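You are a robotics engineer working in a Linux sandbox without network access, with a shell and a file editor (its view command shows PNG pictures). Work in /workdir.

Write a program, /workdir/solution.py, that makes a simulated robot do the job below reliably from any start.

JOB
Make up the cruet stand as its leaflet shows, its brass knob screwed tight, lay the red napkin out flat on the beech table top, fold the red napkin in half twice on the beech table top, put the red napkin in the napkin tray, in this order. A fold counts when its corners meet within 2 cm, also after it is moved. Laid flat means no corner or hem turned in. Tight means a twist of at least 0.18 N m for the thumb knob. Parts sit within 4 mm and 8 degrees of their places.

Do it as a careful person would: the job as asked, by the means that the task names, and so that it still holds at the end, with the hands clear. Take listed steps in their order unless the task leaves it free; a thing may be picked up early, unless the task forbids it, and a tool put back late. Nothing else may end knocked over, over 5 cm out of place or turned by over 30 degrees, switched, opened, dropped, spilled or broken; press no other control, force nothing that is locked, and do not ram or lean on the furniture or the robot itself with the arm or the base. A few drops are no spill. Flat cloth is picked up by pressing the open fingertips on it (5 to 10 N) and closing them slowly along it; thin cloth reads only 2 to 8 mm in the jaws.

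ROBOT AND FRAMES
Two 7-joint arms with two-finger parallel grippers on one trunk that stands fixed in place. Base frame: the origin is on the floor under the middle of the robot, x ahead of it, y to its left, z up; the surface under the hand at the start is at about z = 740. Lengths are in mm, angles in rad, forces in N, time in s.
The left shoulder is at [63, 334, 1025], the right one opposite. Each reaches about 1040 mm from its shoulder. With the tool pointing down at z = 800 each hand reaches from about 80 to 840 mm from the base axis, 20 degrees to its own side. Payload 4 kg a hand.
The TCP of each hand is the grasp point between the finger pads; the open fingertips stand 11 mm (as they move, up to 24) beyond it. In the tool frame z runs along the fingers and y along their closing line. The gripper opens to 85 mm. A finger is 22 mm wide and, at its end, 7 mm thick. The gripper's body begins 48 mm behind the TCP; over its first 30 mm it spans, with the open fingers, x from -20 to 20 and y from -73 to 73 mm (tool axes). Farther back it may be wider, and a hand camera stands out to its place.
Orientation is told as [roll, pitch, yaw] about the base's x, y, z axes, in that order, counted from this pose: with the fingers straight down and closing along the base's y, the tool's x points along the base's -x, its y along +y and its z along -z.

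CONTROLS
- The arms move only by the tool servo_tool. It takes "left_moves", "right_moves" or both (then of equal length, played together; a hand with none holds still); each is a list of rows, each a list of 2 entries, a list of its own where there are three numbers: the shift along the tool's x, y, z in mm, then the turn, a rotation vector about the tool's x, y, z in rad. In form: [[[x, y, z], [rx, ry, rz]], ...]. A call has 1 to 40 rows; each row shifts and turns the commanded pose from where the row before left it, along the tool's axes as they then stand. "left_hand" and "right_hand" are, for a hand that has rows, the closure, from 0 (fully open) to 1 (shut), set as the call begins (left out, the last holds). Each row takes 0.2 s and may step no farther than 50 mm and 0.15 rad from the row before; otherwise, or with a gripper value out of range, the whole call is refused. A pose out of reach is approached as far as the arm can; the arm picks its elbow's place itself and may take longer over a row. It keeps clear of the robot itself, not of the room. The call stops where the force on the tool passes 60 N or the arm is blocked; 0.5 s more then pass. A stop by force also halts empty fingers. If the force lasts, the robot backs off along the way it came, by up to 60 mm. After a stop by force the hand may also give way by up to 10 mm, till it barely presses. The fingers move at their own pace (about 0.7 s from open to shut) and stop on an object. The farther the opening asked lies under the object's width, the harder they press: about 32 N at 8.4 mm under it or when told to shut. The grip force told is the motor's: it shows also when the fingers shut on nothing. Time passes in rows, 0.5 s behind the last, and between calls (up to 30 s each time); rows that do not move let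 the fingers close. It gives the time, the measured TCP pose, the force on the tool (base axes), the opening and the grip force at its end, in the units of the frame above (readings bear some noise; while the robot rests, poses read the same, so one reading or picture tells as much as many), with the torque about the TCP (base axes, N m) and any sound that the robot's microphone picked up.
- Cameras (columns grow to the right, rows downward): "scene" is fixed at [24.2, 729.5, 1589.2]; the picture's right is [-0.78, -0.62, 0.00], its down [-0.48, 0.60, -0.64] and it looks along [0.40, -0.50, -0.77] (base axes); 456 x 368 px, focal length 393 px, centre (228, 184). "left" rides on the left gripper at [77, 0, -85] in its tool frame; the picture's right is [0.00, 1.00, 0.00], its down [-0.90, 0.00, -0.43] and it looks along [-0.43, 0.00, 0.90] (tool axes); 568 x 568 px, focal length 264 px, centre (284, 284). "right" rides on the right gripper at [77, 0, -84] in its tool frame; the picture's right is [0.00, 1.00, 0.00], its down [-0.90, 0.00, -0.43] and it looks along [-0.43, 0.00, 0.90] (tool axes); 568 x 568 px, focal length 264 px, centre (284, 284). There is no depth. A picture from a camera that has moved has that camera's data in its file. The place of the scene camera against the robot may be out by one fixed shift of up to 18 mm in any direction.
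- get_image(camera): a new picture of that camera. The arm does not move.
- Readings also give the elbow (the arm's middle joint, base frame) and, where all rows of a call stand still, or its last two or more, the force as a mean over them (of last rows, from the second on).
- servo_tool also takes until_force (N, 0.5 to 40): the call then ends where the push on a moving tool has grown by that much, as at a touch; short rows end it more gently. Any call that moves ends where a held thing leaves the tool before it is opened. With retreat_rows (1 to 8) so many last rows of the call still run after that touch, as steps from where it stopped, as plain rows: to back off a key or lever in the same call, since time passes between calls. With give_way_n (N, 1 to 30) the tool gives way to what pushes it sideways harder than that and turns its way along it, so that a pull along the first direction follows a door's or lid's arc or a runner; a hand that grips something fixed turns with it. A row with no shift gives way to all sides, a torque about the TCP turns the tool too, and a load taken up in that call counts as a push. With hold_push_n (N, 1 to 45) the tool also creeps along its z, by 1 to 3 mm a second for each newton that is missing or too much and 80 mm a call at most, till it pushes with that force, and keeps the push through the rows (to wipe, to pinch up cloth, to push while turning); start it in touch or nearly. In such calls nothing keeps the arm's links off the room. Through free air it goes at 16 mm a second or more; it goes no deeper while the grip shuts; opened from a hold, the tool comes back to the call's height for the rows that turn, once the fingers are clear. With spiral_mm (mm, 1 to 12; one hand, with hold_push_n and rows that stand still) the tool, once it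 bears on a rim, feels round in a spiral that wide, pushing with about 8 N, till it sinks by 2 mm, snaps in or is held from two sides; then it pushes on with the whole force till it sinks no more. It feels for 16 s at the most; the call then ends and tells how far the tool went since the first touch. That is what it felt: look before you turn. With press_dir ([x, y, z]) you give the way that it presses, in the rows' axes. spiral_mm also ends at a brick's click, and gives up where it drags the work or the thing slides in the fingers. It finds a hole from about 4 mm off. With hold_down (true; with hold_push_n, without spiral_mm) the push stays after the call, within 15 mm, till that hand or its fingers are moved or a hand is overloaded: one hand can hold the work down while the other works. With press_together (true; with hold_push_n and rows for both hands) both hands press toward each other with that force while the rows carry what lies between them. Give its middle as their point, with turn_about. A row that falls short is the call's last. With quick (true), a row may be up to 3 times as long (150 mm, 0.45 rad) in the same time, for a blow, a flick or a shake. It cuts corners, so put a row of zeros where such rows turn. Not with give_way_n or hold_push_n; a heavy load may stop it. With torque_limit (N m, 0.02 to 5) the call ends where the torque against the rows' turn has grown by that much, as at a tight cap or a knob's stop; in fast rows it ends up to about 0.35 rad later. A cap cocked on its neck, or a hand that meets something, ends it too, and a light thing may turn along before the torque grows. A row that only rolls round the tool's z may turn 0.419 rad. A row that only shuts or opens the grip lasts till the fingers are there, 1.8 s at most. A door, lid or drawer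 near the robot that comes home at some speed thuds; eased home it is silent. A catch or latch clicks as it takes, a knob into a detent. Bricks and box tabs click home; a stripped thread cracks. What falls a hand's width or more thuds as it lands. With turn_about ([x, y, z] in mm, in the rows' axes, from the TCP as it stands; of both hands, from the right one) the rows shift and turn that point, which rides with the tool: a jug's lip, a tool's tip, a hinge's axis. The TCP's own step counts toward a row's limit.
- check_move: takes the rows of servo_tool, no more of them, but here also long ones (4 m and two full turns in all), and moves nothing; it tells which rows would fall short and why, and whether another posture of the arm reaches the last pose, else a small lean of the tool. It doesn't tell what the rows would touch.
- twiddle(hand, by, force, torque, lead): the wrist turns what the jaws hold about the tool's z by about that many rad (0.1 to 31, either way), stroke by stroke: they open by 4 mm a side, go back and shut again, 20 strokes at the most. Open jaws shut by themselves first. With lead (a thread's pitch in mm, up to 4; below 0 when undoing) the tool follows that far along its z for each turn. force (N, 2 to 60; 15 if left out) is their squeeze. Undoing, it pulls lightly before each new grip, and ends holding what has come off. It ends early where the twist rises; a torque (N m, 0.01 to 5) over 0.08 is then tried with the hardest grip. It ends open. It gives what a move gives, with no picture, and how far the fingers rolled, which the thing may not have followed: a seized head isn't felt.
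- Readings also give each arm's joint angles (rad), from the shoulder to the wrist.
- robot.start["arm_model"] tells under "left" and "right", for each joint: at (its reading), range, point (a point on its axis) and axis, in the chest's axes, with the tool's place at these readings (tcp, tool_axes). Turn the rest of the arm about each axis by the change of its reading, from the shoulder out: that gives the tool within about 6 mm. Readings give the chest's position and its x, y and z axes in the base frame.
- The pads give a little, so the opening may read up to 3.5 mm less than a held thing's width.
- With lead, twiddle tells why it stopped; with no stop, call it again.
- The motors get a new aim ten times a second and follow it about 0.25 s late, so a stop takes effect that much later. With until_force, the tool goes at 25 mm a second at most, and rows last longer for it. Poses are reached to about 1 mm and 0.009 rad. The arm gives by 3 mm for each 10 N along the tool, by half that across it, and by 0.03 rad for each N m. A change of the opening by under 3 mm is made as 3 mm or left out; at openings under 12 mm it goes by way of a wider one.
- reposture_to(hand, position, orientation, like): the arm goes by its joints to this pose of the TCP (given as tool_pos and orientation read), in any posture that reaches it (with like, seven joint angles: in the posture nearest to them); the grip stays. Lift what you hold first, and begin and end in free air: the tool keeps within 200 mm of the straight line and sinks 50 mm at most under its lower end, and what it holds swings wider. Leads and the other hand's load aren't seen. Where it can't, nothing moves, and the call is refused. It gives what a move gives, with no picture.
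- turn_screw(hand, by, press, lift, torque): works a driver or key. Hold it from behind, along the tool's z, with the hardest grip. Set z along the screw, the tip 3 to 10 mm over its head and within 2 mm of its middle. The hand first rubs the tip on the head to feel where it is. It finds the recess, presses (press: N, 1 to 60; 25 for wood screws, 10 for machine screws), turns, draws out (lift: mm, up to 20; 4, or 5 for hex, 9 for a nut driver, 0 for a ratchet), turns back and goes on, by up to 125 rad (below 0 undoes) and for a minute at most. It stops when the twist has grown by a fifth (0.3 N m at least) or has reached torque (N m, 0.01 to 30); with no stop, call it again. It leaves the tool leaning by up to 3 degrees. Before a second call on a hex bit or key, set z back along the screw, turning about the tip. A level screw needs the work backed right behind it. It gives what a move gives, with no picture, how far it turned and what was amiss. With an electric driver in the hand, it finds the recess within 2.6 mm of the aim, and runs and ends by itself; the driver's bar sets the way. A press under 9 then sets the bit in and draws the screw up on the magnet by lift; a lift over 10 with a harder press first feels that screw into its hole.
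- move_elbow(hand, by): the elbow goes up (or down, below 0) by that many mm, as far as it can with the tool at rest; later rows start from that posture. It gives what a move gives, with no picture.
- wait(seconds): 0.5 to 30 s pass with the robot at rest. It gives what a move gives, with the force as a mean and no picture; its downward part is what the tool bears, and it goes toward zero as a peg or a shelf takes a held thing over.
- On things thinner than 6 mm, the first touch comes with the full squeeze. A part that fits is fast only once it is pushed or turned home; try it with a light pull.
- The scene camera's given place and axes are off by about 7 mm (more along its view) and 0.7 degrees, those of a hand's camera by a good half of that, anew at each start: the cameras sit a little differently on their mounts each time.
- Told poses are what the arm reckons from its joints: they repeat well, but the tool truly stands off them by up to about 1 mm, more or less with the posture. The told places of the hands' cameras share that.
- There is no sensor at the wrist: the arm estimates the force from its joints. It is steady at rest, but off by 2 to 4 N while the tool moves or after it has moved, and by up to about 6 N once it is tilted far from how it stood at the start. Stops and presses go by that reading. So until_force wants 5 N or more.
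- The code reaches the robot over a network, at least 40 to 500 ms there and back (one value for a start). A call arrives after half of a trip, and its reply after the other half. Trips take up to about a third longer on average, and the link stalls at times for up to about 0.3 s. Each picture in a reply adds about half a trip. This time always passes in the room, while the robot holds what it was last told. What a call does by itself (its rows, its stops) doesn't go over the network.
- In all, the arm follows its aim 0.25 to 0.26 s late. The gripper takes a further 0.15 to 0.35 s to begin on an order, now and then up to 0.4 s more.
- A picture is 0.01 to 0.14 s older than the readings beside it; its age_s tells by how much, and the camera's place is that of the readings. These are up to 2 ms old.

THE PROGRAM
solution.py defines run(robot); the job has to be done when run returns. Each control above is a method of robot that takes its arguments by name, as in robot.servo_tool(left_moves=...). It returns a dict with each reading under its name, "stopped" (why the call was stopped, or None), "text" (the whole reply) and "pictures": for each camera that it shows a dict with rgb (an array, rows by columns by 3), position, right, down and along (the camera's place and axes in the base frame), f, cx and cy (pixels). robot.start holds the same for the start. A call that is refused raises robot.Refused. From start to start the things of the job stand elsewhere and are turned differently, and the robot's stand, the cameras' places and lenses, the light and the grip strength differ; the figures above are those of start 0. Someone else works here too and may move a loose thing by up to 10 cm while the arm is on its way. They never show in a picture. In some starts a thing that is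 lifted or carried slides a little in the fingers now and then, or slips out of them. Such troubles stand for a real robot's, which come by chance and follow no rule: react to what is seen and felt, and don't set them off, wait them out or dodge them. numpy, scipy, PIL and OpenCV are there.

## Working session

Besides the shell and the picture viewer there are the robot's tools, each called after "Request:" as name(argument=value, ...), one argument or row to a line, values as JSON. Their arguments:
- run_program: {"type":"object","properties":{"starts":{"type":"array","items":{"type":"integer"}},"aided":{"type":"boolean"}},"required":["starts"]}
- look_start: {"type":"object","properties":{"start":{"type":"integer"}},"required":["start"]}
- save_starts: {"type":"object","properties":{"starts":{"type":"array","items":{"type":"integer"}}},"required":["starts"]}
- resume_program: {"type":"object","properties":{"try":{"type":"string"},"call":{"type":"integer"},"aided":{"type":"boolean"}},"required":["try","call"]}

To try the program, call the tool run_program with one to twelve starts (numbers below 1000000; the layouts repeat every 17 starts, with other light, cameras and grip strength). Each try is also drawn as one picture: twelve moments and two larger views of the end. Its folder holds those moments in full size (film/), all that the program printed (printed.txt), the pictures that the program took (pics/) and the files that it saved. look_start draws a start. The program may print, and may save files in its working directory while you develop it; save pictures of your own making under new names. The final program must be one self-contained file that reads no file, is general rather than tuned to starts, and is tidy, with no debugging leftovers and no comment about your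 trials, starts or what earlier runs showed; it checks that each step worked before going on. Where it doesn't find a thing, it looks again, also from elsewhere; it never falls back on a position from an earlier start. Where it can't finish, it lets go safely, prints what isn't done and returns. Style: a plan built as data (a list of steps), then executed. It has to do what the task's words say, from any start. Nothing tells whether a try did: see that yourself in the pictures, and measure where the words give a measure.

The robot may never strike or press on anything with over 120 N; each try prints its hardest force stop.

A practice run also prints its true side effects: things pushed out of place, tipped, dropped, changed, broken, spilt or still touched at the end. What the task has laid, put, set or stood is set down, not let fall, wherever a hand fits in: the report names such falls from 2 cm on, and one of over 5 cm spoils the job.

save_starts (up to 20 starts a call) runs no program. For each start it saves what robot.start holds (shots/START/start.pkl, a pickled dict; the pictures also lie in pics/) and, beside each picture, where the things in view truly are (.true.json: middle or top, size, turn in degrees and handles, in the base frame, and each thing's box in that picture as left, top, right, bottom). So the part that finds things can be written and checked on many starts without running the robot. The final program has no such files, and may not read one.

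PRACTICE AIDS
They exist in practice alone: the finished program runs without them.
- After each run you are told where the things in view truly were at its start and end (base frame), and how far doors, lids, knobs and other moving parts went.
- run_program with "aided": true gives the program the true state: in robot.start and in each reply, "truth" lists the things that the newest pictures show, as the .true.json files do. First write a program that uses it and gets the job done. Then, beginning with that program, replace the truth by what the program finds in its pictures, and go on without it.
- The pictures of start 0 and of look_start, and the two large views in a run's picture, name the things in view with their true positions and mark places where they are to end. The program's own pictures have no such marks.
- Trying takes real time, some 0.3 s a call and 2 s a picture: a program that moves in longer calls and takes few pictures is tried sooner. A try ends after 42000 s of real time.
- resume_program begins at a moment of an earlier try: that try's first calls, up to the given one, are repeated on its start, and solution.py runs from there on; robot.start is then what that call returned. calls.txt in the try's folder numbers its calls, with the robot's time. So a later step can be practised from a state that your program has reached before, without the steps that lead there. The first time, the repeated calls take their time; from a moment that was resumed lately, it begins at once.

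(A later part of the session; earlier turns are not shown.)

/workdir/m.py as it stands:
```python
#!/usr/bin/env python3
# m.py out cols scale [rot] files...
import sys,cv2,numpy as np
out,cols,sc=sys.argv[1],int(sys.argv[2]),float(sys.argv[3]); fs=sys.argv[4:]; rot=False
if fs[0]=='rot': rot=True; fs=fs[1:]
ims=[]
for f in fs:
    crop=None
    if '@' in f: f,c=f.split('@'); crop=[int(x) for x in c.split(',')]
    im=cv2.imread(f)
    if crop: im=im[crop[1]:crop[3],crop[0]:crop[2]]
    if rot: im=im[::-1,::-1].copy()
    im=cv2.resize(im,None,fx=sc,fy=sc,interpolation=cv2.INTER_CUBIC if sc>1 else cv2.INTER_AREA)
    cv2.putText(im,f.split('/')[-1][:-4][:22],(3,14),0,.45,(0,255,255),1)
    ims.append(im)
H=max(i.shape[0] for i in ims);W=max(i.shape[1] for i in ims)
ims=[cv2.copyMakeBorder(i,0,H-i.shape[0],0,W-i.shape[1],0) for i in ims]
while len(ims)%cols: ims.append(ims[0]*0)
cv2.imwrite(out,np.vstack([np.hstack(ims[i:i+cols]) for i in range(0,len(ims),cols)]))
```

```bash
cd /workdir && ls && wc -l src/* && cat gl.sh la.sh mk.sh
```

```text
__pycache__
cal016.pkl
cm.sh
cr.sh
cz.py
ds
ds.py
dv.py
e1.py
e2.py
e3.py
ears.py
exp
f1.py
f2.py
fm.sh
g1.py
g2.py
g3.py
g4.py
g5.py
gl.sh
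k78.py
k9.py
la.sh
lg.sh
lib0.py
lib1.py
lp.py
m.py
mk.sh
mm.sh
mont.py
pics
pk.py
pv.py
rows.npy
rs.sh
runs
sh.sh
shots
solution.py
src
src_158
src_169
src_176
start0
sub.py
tl.py
truth.py
v
var.txt
vars.txt
w1.py
   261 src/a_core.py
   220 src/b_vision.py
   396 src/c_things.py
    70 src/d_place.py
   522 src/e_cruet.py
    65 src/f_boxes.py
   139 src/f_cloth.py
   260 src/g_hands.py
   387 src/h_napkin.py
    71 src/y_plan.py
    38 src/z_dev.py
  2429 total
#!/bin/bash
# gl.sh RUNPREFIX [pattern]: the marked lines of the logs
for d in /workdir/runs/$1*; do echo "## $(basename $d)"; grep -h "${2:-^>>\|^!!}" $d/log.txt | sed 's/, /,/g' | cut -c1-${3:-190}; done
#!/bin/bash
cd /workdir; d=$(ls -d runs/* | tail -1); date; echo $d; grep -E ">>|!!|reach" $d/log.txt | sed 's/#[0-9]* [0-9.]* servo.*{/{/' | cut -c1-${3:-170}; python3 m.py v/a.png ${1:-6} ${2:-0.5} $d/s[0-9]*.png
#!/bin/bash
cd /workdir; (cat src/[a-y]_*.py src/z_dev.py; echo "S=${S:-0}"; cat "$@") > solution.py; python3 -m py_compile solution.py
```

```bash
cd /workdir && cat src/h_napkin.py src/y_plan.py
```

```text
# ---------------------------------------------------------------- the napkin's steps

HALF = SIDE / 2


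class Napkin:
    """Spreading, folding and stowing the napkin."""

    def __init__(self, place, cruet):
        self.place, self.body, self.cruet = place, place.body, cruet
        self.hands = ClothHands(place)
        self.tray = self.basket = self.spot = self.cloth = None
        self.surveys, self.stalls, self.folded = 0, 0, False

    # ---- looking

    def survey(self):
        """Find the tray and the basket, and choose the spot on the beech top with the most room."""
        place = self.place
        aside = 45 * heading(2.4 * self.surveys) * min(self.surveys, 1)
        self.surveys += 1
        self.body.heeds_losses = False
        place.park("left")
        views = [place.view_from("right", aside + [x, y, 1060], down(0, lean))
                 for x, y, lean in ((420, -350, 0), (420, -50, 0), (600, -50, 0.2), (600, -350, 0.2))]
        if self.spot is None:
            calibrate(place.eyes["right"], views)
        self.tray, self.basket = (find_box(views, kind, place.table) for kind in (TRAY, BASKET))
        spots = mesh(max(place.table.front + 180, 480) + np.arange(0, 30, 10),
                     place.table.left - np.arange(340, 560, 5), LYING).reshape(-1, 3)
        cloud = self.obstacles()
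        room = (np.abs(spots[:, None, :2] - cloud[None, cloud[:, 2] < 790, :2]) - [30, 0]).max(2).min(1)
        self.spot = spots[np.argmax(np.minimum(room, 215) - 0.15 * np.abs(spots[:, 1] - 30))]

    def obstacles(self):
        return np.vstack([self.tray.cloud(), self.basket.cloud(), self.cruet.obstacles(None)[::3]])

    def look(self):
        """The napkin as it shows from over the work spot, else from other sides."""
        self.hands.part()
        self.place.park("left")
        views = [self.place.view_from("right", at(self.spot, 1040), TOOL_DOWN)]
        for aside in ([120, -220, 0], [-60, -220, 0], [0, 120, 0], None):
            try:
                self.cloth = Cloth(views, self.spot, 480)
                if self.cloth.is_whole() or aside is None:
                    return self.cloth
            except Failed:
                if aside is None:
                    raise
            views.append(self.place.view_from("right", at(self.spot + aside, 1060), down(0, 0.2 * (aside[0] > 0))))

    # ---- spreading

    def draw_out(self, box):
        """Drag the napkin from a box onto the work spot by a bit of it that lies in a corner."""
        place, hands, hand = self.place, self.hands, "right"
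        yaw = bearing(box.middle - self.body.arms[hand].shoulder)
        views = [place.view_from(hand, at(box.middle - 110 * heading(yaw), 930), down(yaw, 0.25))]
        if box is self.basket:
            box = self.basket = find_box(views, BASKET, place.table)
        heap, goal = Cloth(views, box.middle, 170, box.kind.floor + 8), self.spot + [-135, 165, 0]
        corner = min((box.point(box.kind.half * signs, box.kind.floor) for signs in itertools.product((1, -1), repeat=2)),
                     key=lambda point: apart(point, goal - 65 * LEFTWARD))
        closing = box.axes[:, 1]
        axes, rim = hands.level_axes(hand, corner, closing), box.cloud()
        spots = heap.plane[::3, ::3].reshape(-1, 3) + UP * (11 * abs(axes[2, 0]) - 8)
        spots = spots[np.all([heap.covers(spots + by * closing) for by in (-20, 0, 20)], 0) & (box.outside_by(spots) < -12)]
        point = next((spot for spot in spots[np.argsort(np.linalg.norm(spots - corner, axis=1))]
                      if clearance(*tips_at(spot, axes, 36), 36, rim) > 7), None)
        if point is None:
            raise Failed(f"the fingers find no place to take the napkin in the {box.kind.name}")
        hands.pinch(heap, {hand: point}, closing, {hand: axes}, 36)
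        self.drag(hand, point, closing, goal)

    def drag(self, hand, point, closing, goal, height=75):
        """Draw the pinched napkin to a point of the table, at first so high above it, and let go."""
        hands, way, axes = self.hands, unit(at(goal - point, 0)), self.body.aim[hand][1]
        stops = (at(point + min(9000 / height, apart(point, goal) / 2) * way, TABLE + height),
                 at(goal - min(100, apart(point, goal) / 3) * way, TABLE + max(35, height / 3.6)), at(goal, TABLE + 10))

        def winds_up(turned):
            poses = [hands.reaching(hand, stop, turned) for stop in stops]
            return any(abs(self.body.foresee(hand, poses[:count])[0][6]) > 2.7 for count in (1, 2, 3))

        yaws = wrap(2 * (bearing(way) - bearing(closing))) / 2 + np.array(sorted(np.arange(-2.4, 2.5, 0.3), key=abs))
        choices = [down(bearing(axes[:, 1]) - np.pi / 2 + yaw) for yaw in yaws if abs(yaw) < 2]
        turned = next(itertools.filterfalse(winds_up, choices), axes)
        hands.lead({hand: at(point, TABLE + height)}, {hand: axes})
        for stop in stops:
            hands.lead({hand: stop}, {hand: turned})
        hands.release(hand, heading(bearing(turned[:, 1])))

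    def pinch_axes(self, points):
        """Tool axes with which both hands can pinch at {hand: point}, if there are any."""
        line, cloud = unit(points["left"] - points["right"]), self.obstacles()
        poses = {h: self.hands.reaching(h, points[h], axes, 48) for h, axes in facing(line, ALONG).items()}
        stretch = max(self.body.arms[hand].stretch(*pose) for hand, pose in poses.items())
        if apart(*points.values()) > 170 and (abs(line[0]) < 0.8 or stretch < 0.93) and all(
                points[h][0] > self.place.table.front + 12 and abs(pose[1][2, 1]) < 0.04 and pose[1][2, 2] < -0.93
                and clearance(*pose, 48, cloud) > 6 for h, pose in poses.items()):
            return {hand: pose[1] for hand, pose in poses.items()}
        return None

    def holds(self, cloth):
        """Pairs of points to lift the napkin by, the best first: neighbouring corners, else tips far apart.

        Hung from opposite corners it would fold onto itself, so a lone corner is taken some way along its edge.
        Where it lies double, the fingers nip the very edge, so as to take only the layer that sticks out."""
        options, pairs = [], list(itertools.permutations(cloth.peaks(), 2))
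        double = cloth.area < 0.6 * SIDE ** 2 and (self.stalls or self.folded) or cloth.area < 0.5 * SIDE ** 2
        ends = [id(first) for first, second in pairs if apart(first.point, second.point) > 400]
        for first, second in pairs:
            gap, points = apart(first.point, second.point), [p.point + 36 * p.inward for p in (first, second)]
            line = unit(second.point - first.point)
            likely = first.likeness > 0.45 or cloth.area > 0.65 * SIDE ** 2 or id(second) in ends and cloth.area > 0.4 * SIDE ** 2
            if likely and 0.45 < first.inward @ line < 0.9 and 250 < gap < 345:
                inward = across(line) * np.sign(across(line) @ first.inward)
                points = [peak.point + along * line + 10 * inward for peak, along in ((first, 35), (second, -35))]
                options.append((1000 + 200 * (first.likeness + second.likeness) - abs(gap - SIDE) / 2,
                                [cloth.edge(point + 15 * inward, -inward) - 3 * inward if double and id(peak) not in ends
                                 else point for peak, point in zip((first, second), points)]))
                continue
            if first.likeness > 0.65 and gap > 345:
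                for sign in (1, -1):
                    edge, inward = (turn(UP * side * np.pi / 4) @ first.inward for side in (sign, -sign))
                    length = apart(first.point, cloth.edge(first.point + 12 * first.inward, edge))
                    options.append((gap + length, [first.point + np.clip(length - 22, 21, 105) * edge + 26 * inward, points[1]]))
            options.append((gap, points))
        holds = []
        for _, points in sorted(options, key=lambda option: -option[0]):
            points = dict(zip(HANDS, sorted(points, key=lambda point: -point[1])))
            if apart(*points.values()) > 0.6 * max(apart(*p) for _, p in options) and self.pinch_axes(points) \
                    and all(max(apart(points[h], other[h]) for h in HANDS) > 40 for other in holds):
                holds.append(points)
        return holds

    def gather(self, cloth):
        """Drag the napkin onto the work spot with one hand, by the bit nearest to where that is to end."""
        goal, cloud = self.spot + [-135, 165, 0], self.obstacles()
        for peak in sorted(cloth.peaks(), key=lambda peak: apart(peak.point, goal) - 1000 * (apart(peak.point, goal) > 150)):
            point, hand = peak.point + 30 * peak.inward, "left" if peak.point[1] > self.spot[1] + 80 else "right"
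            axes = self.hands.level_axes(hand, point, peak.inward)
            if point[0] > self.place.table.front + 12 and min(box.outside_by(point) for box in (self.tray, self.basket)) > 0 \
                    and clearance(*tips_at(point, axes, 48), 48, cloud) > 6:
                self.place.park("right" if hand == "left" else "left")
                self.hands.pinch(cloth, {hand: point}, peak.inward, {hand: axes})
                return self.drag(hand, point, peak.inward, goal if apart(point, goal) > 150 else self.spot + [100, -100, 0])
        raise Failed("the fingers find no place to take the napkin")

    def peel(self, cloth):
        """Nip the edge of a bundle beside its best corner and lift it high, so that its layers fall open."""
        goal, cloud = self.spot + [-135, 165, 0], self.obstacles()
        choices = [(peak, turn(UP * sign * np.pi / 4) @ peak.inward, turn(UP * -sign * np.pi / 4) @ peak.inward)
                   for peak in sorted(cloth.peaks(), key=lambda peak: -peak.likeness) for sign in (1, -1)]
        for peak, edge, inward in choices[self.stalls // 3 % 4:] + choices:
            point = cloth.edge(peak.point + 30 * edge + 30 * inward, -inward) - 3 * inward
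            hand = "left" if point[1] > self.spot[1] + 80 else "right"
            axes = self.hands.level_axes(hand, point, edge)
            if point[0] > self.place.table.front + 12 and clearance(*tips_at(point, axes, 48), 48, cloud) > 6:
                self.place.park("right" if hand == "left" else "left")
                self.hands.pinch(cloth, {hand: point}, edge, {hand: axes})
                self.hands.lead({hand: at(point, TABLE + 200)}, {hand: axes})
                return self.drag(hand, self.spot + [130, -130, 0], edge, goal, 340)
        raise Failed("the fingers find no place to take the napkin")

    def take(self, cloth, points):
        """Pinch the napkin with both hands, closing along the line between them."""
        hands, line = self.hands, unit(points["left"] - points["right"])
        hands.pinch(cloth, points, line, {h: hands.reaching(h, points[h], r, 48)[1] for h, r in facing(line, ALONG).items()})
        DEV(self, "pinched", 2)

    def hang(self, points, widest):
        """Lift the napkin by two points and pull it taut between them over the work spot; tells the hands' distance."""
        hands, span = self.hands, apart(*points.values())
        hands.carry(sum(points.values()) / 2, unit(points["left"] - points["right"]), span, 110, 25)
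        hands.carry(self.spot, LEFTWARD, span - 15, 335, 30)
        return hands.tauten(self.spot, 335, widest)

    def draw_down(self, span, way):
        """Lay the hanging napkin onto the work spot, drawing it one way along a lane with room for the hands."""
        hang, cloud = np.interp(span, [240, 340], [SIDE - 25, 235]), self.obstacles()
        start = self.spot - way * (hang - 90)
        start[0] = max(start[0], 305)
        profile = (0, hang + 30), (0, hang - 3), (70, hang - 38), (0.52 * hang, 0.58 * hang), (hang - 30, 60), (hang + 55, 10)
        stops = [(start + along * way, height) for along, height in profile]

        def worth(lane):
            shift, slack = lane
            room = min(clearance(*tips_at(at(middle + (shift + sign * (span - slack + 52) / 2) * LEFTWARD, TABLE + height),
                                          down(np.pi), 52), 52, cloud) for middle, height in stops[3:] for sign in (1, -1))
            return min(room, 20) - 0.02 * abs(shift - max(span / 2 - 130, 0)) - 0.1 * slack

        shift, slack = max(itertools.product(np.arange(-60, 91, 15), (0, 40, 80, 120)), key=worth)
        for middle, height in stops[:-1]:
            self.hands.carry(middle + shift * LEFTWARD, LEFTWARD, span - slack, height)
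        self.hands.set_down(stops[-1][0] + shift * LEFTWARD, way, span - slack, (-18, -17, -14, -4, 0))

    def hem(self, cloth, outward):
        """Where the hands take the two corners of the spread napkin's far or near hem."""
        corners = {hand: cloth.corner(outward, sign * cloth.directions()[1]) for hand, sign in SIDES.items()}
        line, outward = crosswise(corners, outward)
        return {h: cloth.edge(corners[h] - 35 * sign * line - 25 * outward, outward) - 10 * outward for h, sign in SIDES.items()}

    def lay_flat(self):
        """Hang the napkin up and lay it down till it is spread, with no corner turned in."""
        for _ in range(14):
            before, cloth = self.cloth, self.look()
            self.stalls = self.stalls + 1 if before and abs(cloth.area - before.area) < 0.06 * SIDE ** 2 else 0
            spread, holds, ahead = cloth.area / SIDE ** 2, self.holds(cloth), cloth.directions()[0]
            flaws = cloth.flaws(np.interp(self.stalls, [6, 14], [0.65, 0.5])) if spread > 0.88 else []
            hems = [self.hem(cloth, way) for way in (ahead, -ahead) if spread > 0.88 and all(way @ flaw < 0 for flaw in flaws)]
            holds = [hem for hem in hems if self.pinch_axes(hem)] or holds
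            points = holds[self.stalls // 2 % len(holds)] if holds else None
            DEV(self, "look", 1, cloth, points)
            log(">>   flaws", len(flaws), [round(p.likeness * 100) for p in cloth.peaks()])
            if spread > 0.915 and not flaws:
                return
            boxes = [box for box in (self.basket, self.tray) if np.mean(box.outside_by(cloth.outline) < 10) > 0.6]
            if boxes:
                self.draw_out(boxes[0])
            elif spread < 0.28 and (self.folded or self.stalls % 3 == 2):
                self.peel(cloth)
            elif points:
                way = AHEAD * np.sign(across(points["left"] - points["right"]) @ (cloth.middle - points["left"]))
                self.take(cloth, points)
                self.draw_down(self.hang(points, 380), way)
            else:
                self.gather(cloth)
            self.folded = self.folded and bool(boxes)
        raise Failed("the napkin would not lie flat")

    # ---- folding

    def corners_ahead(self, expected, way, line, within):
        """The corners that the hands are to fold onto, as their own cameras show them."""
        seen = {h: Cloth([self.place.look(h)], expected[h], 140).tip(way + sign * line) + way for h, sign in SIDES.items()}
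        log(">>   goals", *(g.round().astype(int).tolist() for g in seen.values()))
        return {hand: seen[hand] if apart(seen[hand], expected[hand]) < within else expected[hand] for hand in HANDS}

    def overhang(self, hand, outward, aside):
        """How far a pinched corner, which shows beside the fingers, stands outward of their middle."""
        view, steps = self.place.look(hand), np.arange(-6, 30, 0.5)
        points = at(self.hands.tips(hand), LYING) + steps[:, None, None] * outward + np.arange(24, 32, 0.5)[:, None] * aside
        red = (pick(view.colours()[..., 1], view.project(points)) > TINTS["red"][1][0]).sum(1) > 2
        log(">>   ear", hand, steps[red].max() if red.any() else None)
        return np.clip(steps[red].max(), 8, 18) if red.any() else 12

    def fold_once(self):
        """Hang the napkin by its near corners, draw its lower half onto the table over the edge and bring the upper half back."""
        hands, points, way = self.hands, self.hem(self.cloth, -self.cloth.directions()[0]), -AHEAD
        line, outward = crosswise(points, way)
        self.take(self.cloth, points)
        tabs = {hand: self.overhang(hand, outward, -sign * line) for hand, sign in SIDES.items()}
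        if not all(1.4 < self.body.width(hand) < 2.7 for hand in HANDS):
            hands.unpinch(line)
            raise Failed("the fingers did not take the corners cleanly")
        span = self.hang(points, 270)
        if not 213 < span < 231:
            self.draw_down(span, way)
            raise Failed("the fingers took too much or too little of the corners")
        self.folded = True
        hem = at([self.place.table.front + 36, self.spot[1]], LYING)
        for along, height in ((-68, 320), (-68, 215), (20, 170), (80, 135), (166, 135)):
            hands.carry(hem + along * AHEAD, LEFTWARD, span, height)
        DEV(self, "pulled", 2)
        goals = {hand: hem + sign * HALF * LEFTWARD for hand, sign in SIDES.items()}
        for within, stops in ((0, ((102, 115), (45, 64))), (40, ((20, 45),)), (15, ((12, 38),))):
            goals = self.corners_ahead(goals, -AHEAD, LEFTWARD, within) if within else goals
            DEV(self, "goal", 2)
            line, way = crosswise(goals, way)
            ends = {h: goals[h] - tabs[h] * way - 46 * sign * line for h, sign in SIDES.items()}
            line, way = crosswise(ends, way)
            for back, height in stops:
                hands.carry(sum(ends.values()) / 2 - back * way, line, span, height, 15)
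        hands.set_down(sum(ends.values()) / 2, way, min(span, apart(*ends.values())), (12, 5, 0, 0, 0))

    def jut(self, hand):
        """Slide the folded napkin till its near corner on this hand's side juts over the table's edge, where the arm has room."""
        place, side, cloth = self.place, SIDES[hand], self.cloth
        place.park("right" if hand == "left" else "left")
        for tries in range(4):
            view = place.view_from(hand, at([place.table.front - 20, cloth.middle[1] + 50 * side], 1010), down(np.pi))
            cloth = self.cloth = Cloth([view], cloth.middle, 280)
            ahead, left = cloth.directions()
            corner = cloth.corner(-ahead, side * left)
            goal = at([place.table.brink(view, corner + 60 * side * left) - JUT, corner[1]], LYING)
            spare = place.table.left - 175 - cloth.tip(LEFTWARD)[1]
            while goal[1] < corner[1] + spare and self.hands.cramped(hand, goal, clamping(side * LEFTWARD)):
                goal[1] += 5
            by = goal - corner + 15 * LEFTWARD * (goal[1] > corner[1])
            DEV(self, "jut", 1, cloth)
            log(">>   by", by.round())
            if abs(by[0]) < 4 + 2 * tries and by[1] < 40:
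                return corner
            point = cloth.middle if by[1] * side < -40 else corner + 60 * ahead - 50 * side * left
            self.hands.slide(hand, point, by)
        raise Failed("the corner does not jut over the table's edge")

    def fold_twice(self):
        """Turn the left end of the strip over onto the right end, held by its corners and by its spine."""
        hands = self.hands
        self.jut("left")
        ahead, left = self.cloth.directions()
        ends, goals = ({h: self.cloth.corner(way, -sign * ahead) for h, sign in SIDES.items()} for way in (left, -left))
        way = hands.clamp("left", ends["left"], LEFTWARD)
        hands.clasp(self.cloth, "right", self.cloth.edge(ends["right"] - 20 * ahead - 30 * left, left), left, down(bearing(-ahead), 0.08))
        held, yaws = {h: hands.tips(h) for h in HANDS}, np.array([bearing(way), 2 * bearing(left) - bearing(way)]) + np.pi / 2
        lands = {h: goals[h] + (ends[h] - held[h]) @ left * left + ((held[h] - ends[h]) @ ahead + 9) * ahead for h in HANDS}
        for share, lead, lean in ((0.06, 0, 0.65), (0.18, 0, 0.45), (0.33, 0, 0.25), (0.5, 0, 0.1), (0.7, 0.03, 0), (0.87, 0.08, 0)):
            shares = {"left": share, "right": share + lead}
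            hands.lead_close({h: at(held[h] + s * (lands[h] - held[h]), TABLE + 112 * (4 * s * (1 - s)) ** 0.8) for h, s in shares.items()},
                             {"left": down(np.interp(share, [0.3, 0.9], yaws), lean, -np.pi / 2),
                              "right": turn(AHEAD * 0.6 * share ** 2) @ down(bearing(-ahead), 0.24)})
            DEV(self, f"over{share}")
        hands.release("right", -left, 35)
        self.place.park("right")
        goal = Cloth([self.place.look("left")], goals["left"], 140).tip(-2 * left - ahead)
        log(">>   goal", goal, goals["left"])
        land = lands["left"] + (goal - goals["left"]) * (apart(goal, goals["left"]) < 35)
        for back, height, lean in ((14, 36, 0.6), (0, 12, 0.85)):
            hands.lead_close({"left": at(land + back * left, TABLE + height)}, {"left": down(yaws[1], lean, np.pi / 2)})
        DEV(self, "landed")
        hands.release("left", -left)
        DEV(self, "open")

    def check_shape(self, length, width):
        """Make sure that the napkin lies as a neat rectangle of this size from left to right and from near to far."""
        cloth = self.look()
        DEV(self, "strip" if length > HALF else "packet", 1, cloth)
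        size = np.array([np.ptp(cloth.outline @ way) for way in cloth.directions()[::-1]])
        log(">>   size", size.round(), round(cloth.area / length / width, 2))
        if np.abs(size - [length, width]).max() > 40 or abs(cloth.area / (length * width) - 1) > 0.25:
            raise Failed("the corners of the napkin do not meet")

    # ---- stowing

    def stow(self):
        """Draw the folded napkin by all four corners over the tray's rim, low, so that its layers stay together."""
        hands, hand = self.hands, "right"
        if self.tray.outside_by(self.cloth.outline).max() < 0:
            return
        tray = self.tray = find_box([self.place.view_from(hand, at(self.tray.middle, 1040), TOOL_DOWN)], TRAY, self.place.table)
        way = hands.clamp(hand, self.jut(hand), -LEFTWARD)
        start, yaw = hands.tips(hand), wrap(4 * tray.angle) / 4
        ahead, right = heading(yaw), heading(yaw - np.pi / 2)
        stops = [(start + [10, -10, 40], 0.8), (start + [70, -60, 60], 0.8)]
        stops += [(tray.middle + back * -ahead + aside * right + height * UP, lean)
                  for back, aside, height, lean in ((-40, -60, 110, 0.5), (0, 0, 95, 0.5), (45, 38, 50, 0.4), (68, 58, 16, 0.25))]
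        for point, lean in stops:
            hands.lead_close({hand: point}, {hand: down(bearing(way) - np.pi / 2, lean, bearing(-way))})
            DEV(self, "drag", 2)
        hands.release(hand, way)

    def check_tray(self):
        """Make sure that the napkin lies in the tray, still folded."""
        view = self.place.view_from("right", at(self.tray.middle, 1000), TOOL_DOWN)
        cloth = self.cloth = Cloth([view], self.tray.middle, 200, TRAY.floor + 6)
        DEV(self, "stowed", 1, cloth)
        size = np.array([np.ptp(cloth.outline @ way) for way in cloth.directions()[::-1]])
        log(">>   size", size.round(), round(cloth.area / HALF ** 2, 2))
        if self.tray.outside_by(cloth.outline).max() > 0 or size.max() > HALF + 50:
            raise Failed("the napkin does not lie folded in the tray")

    def let_go(self):
        """Lower what the hands still hold onto the table, and draw them clear."""
        body, hands = self.body, self.hands
        body.play({hand: [body.aim[hand]] * 3 for hand in HANDS})
        hands.holding = tuple(hand for hand in hands.holding if not hands.empty([hand]))
        here = {hand: hands.tips(hand) for hand in hands.holding}
        axes, height = {h: body.aim[h][1] for h in here}, max((point[2] - TABLE for point in here.values()), default=0)
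        if len(here) == 1 and height > 150:
            hand, = here
            hands.part()
            self.place.park("right" if hand == "left" else "left")
            self.drag(hand, self.spot + [130, -130, 0], axes[hand][:, 1], self.spot + [-135, 165, 0], 340)
        elif here:
            hands.holding, middle = (), sum(here.values()) / len(here)
            for goal, level in ((self.spot + 90 * AHEAD, height), (self.spot - 120 * AHEAD, 20)) if height > 150 else ((middle, 20),):
                hands.lead({h: at(p - middle + goal, TABLE + level) for h, p in here.items()}, axes)
        hands.assume(dict(body.aim), 50)
        hands.rise(HANDS, 60)
        hands.part()
        for hand in HANDS:
            self.place.withdraw(hand)


# ---------------------------------------------------------------- the plan

Step = collections.namedtuple("Step", "name action let_go back", defaults=[0])
TRIES = 5


def make_plan(cruet, napkin):
    """The steps in their order, each with its way to free the hands and how many steps to go back after a failure."""
    def fitting(shape):
        return functools.partial(cruet.fit, shape)

    def checking(length, width):
        return functools.partial(napkin.check_shape, length, width)

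    return [Step("find the cruet stand and its parts", cruet.survey, cruet.let_go),
            Step("put the post over the rod", fitting(POST), cruet.let_go),
            Step("start the knob on the thread", cruet.start_knob, cruet.let_go),
            Step("screw the knob down", cruet.tighten_knob, cruet.let_go),
            Step("bring the wells within reach", cruet.bring_stand_in_reach, cruet.let_go),
            *(Step(f"put the {shape.name} in its well", fitting(shape), cruet.let_go) for shape in BOTTLES),
            Step("make room on the beech top", cruet.clear_stand_away, cruet.let_go),
            Step("make sure the knob is tight", cruet.tighten_knob, cruet.let_go),
            Step("check the cruet stand", cruet.check, cruet.let_go),
            Step("find the tray and the basket", napkin.survey, napkin.let_go),
            Step("lay the napkin out flat", napkin.lay_flat, napkin.let_go),
            Step("fold the napkin in half", napkin.fold_once, napkin.let_go, back=1),
            Step("check the first fold", checking(SIDE, HALF), napkin.let_go, back=2),
            Step("fold the napkin in half again", napkin.fold_twice, napkin.let_go, back=1),
            Step("check the second fold", checking(HALF, HALF), napkin.let_go, back=4),
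            Step("put the napkin in the tray", napkin.stow, napkin.let_go, back=1),
            Step("check the napkin in the tray", napkin.check_tray, napkin.let_go, back=6)]


def carry_out(step):
    """Do a step and tell whether it worked; if it did not, the hands are freed."""
    try:
        log("== STEP", step.name, _n[0])
        step.action()
        return True
    except Failed as trouble:
        print(f"Trouble with '{step.name}': {trouble}")
        log("!! FAILED", step.name, _n[0], trouble)
    try:
        step.let_go()
    except Failed as trouble:
        print(f"Trouble while letting go: {trouble}")
        log("!! LETGO", trouble)
    return False


def execute(plan, index=0):
    failures = collections.Counter()
    while index < len(plan):
        step = plan[index]
        if carry_out(step):
            index += 1
            continue
        failures[step.name] += 1
        if failures[step.name] >= TRIES:
            print("Not done:", "; ".join(left.name for left in plan[index:]))
            return
        index -= step.back
    print("All steps are done.")


def run(robot):
    place = Workplace(robot)
    cruet = Cruet(place)
    execute(make_plan(cruet, Napkin(place, cruet)))
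```

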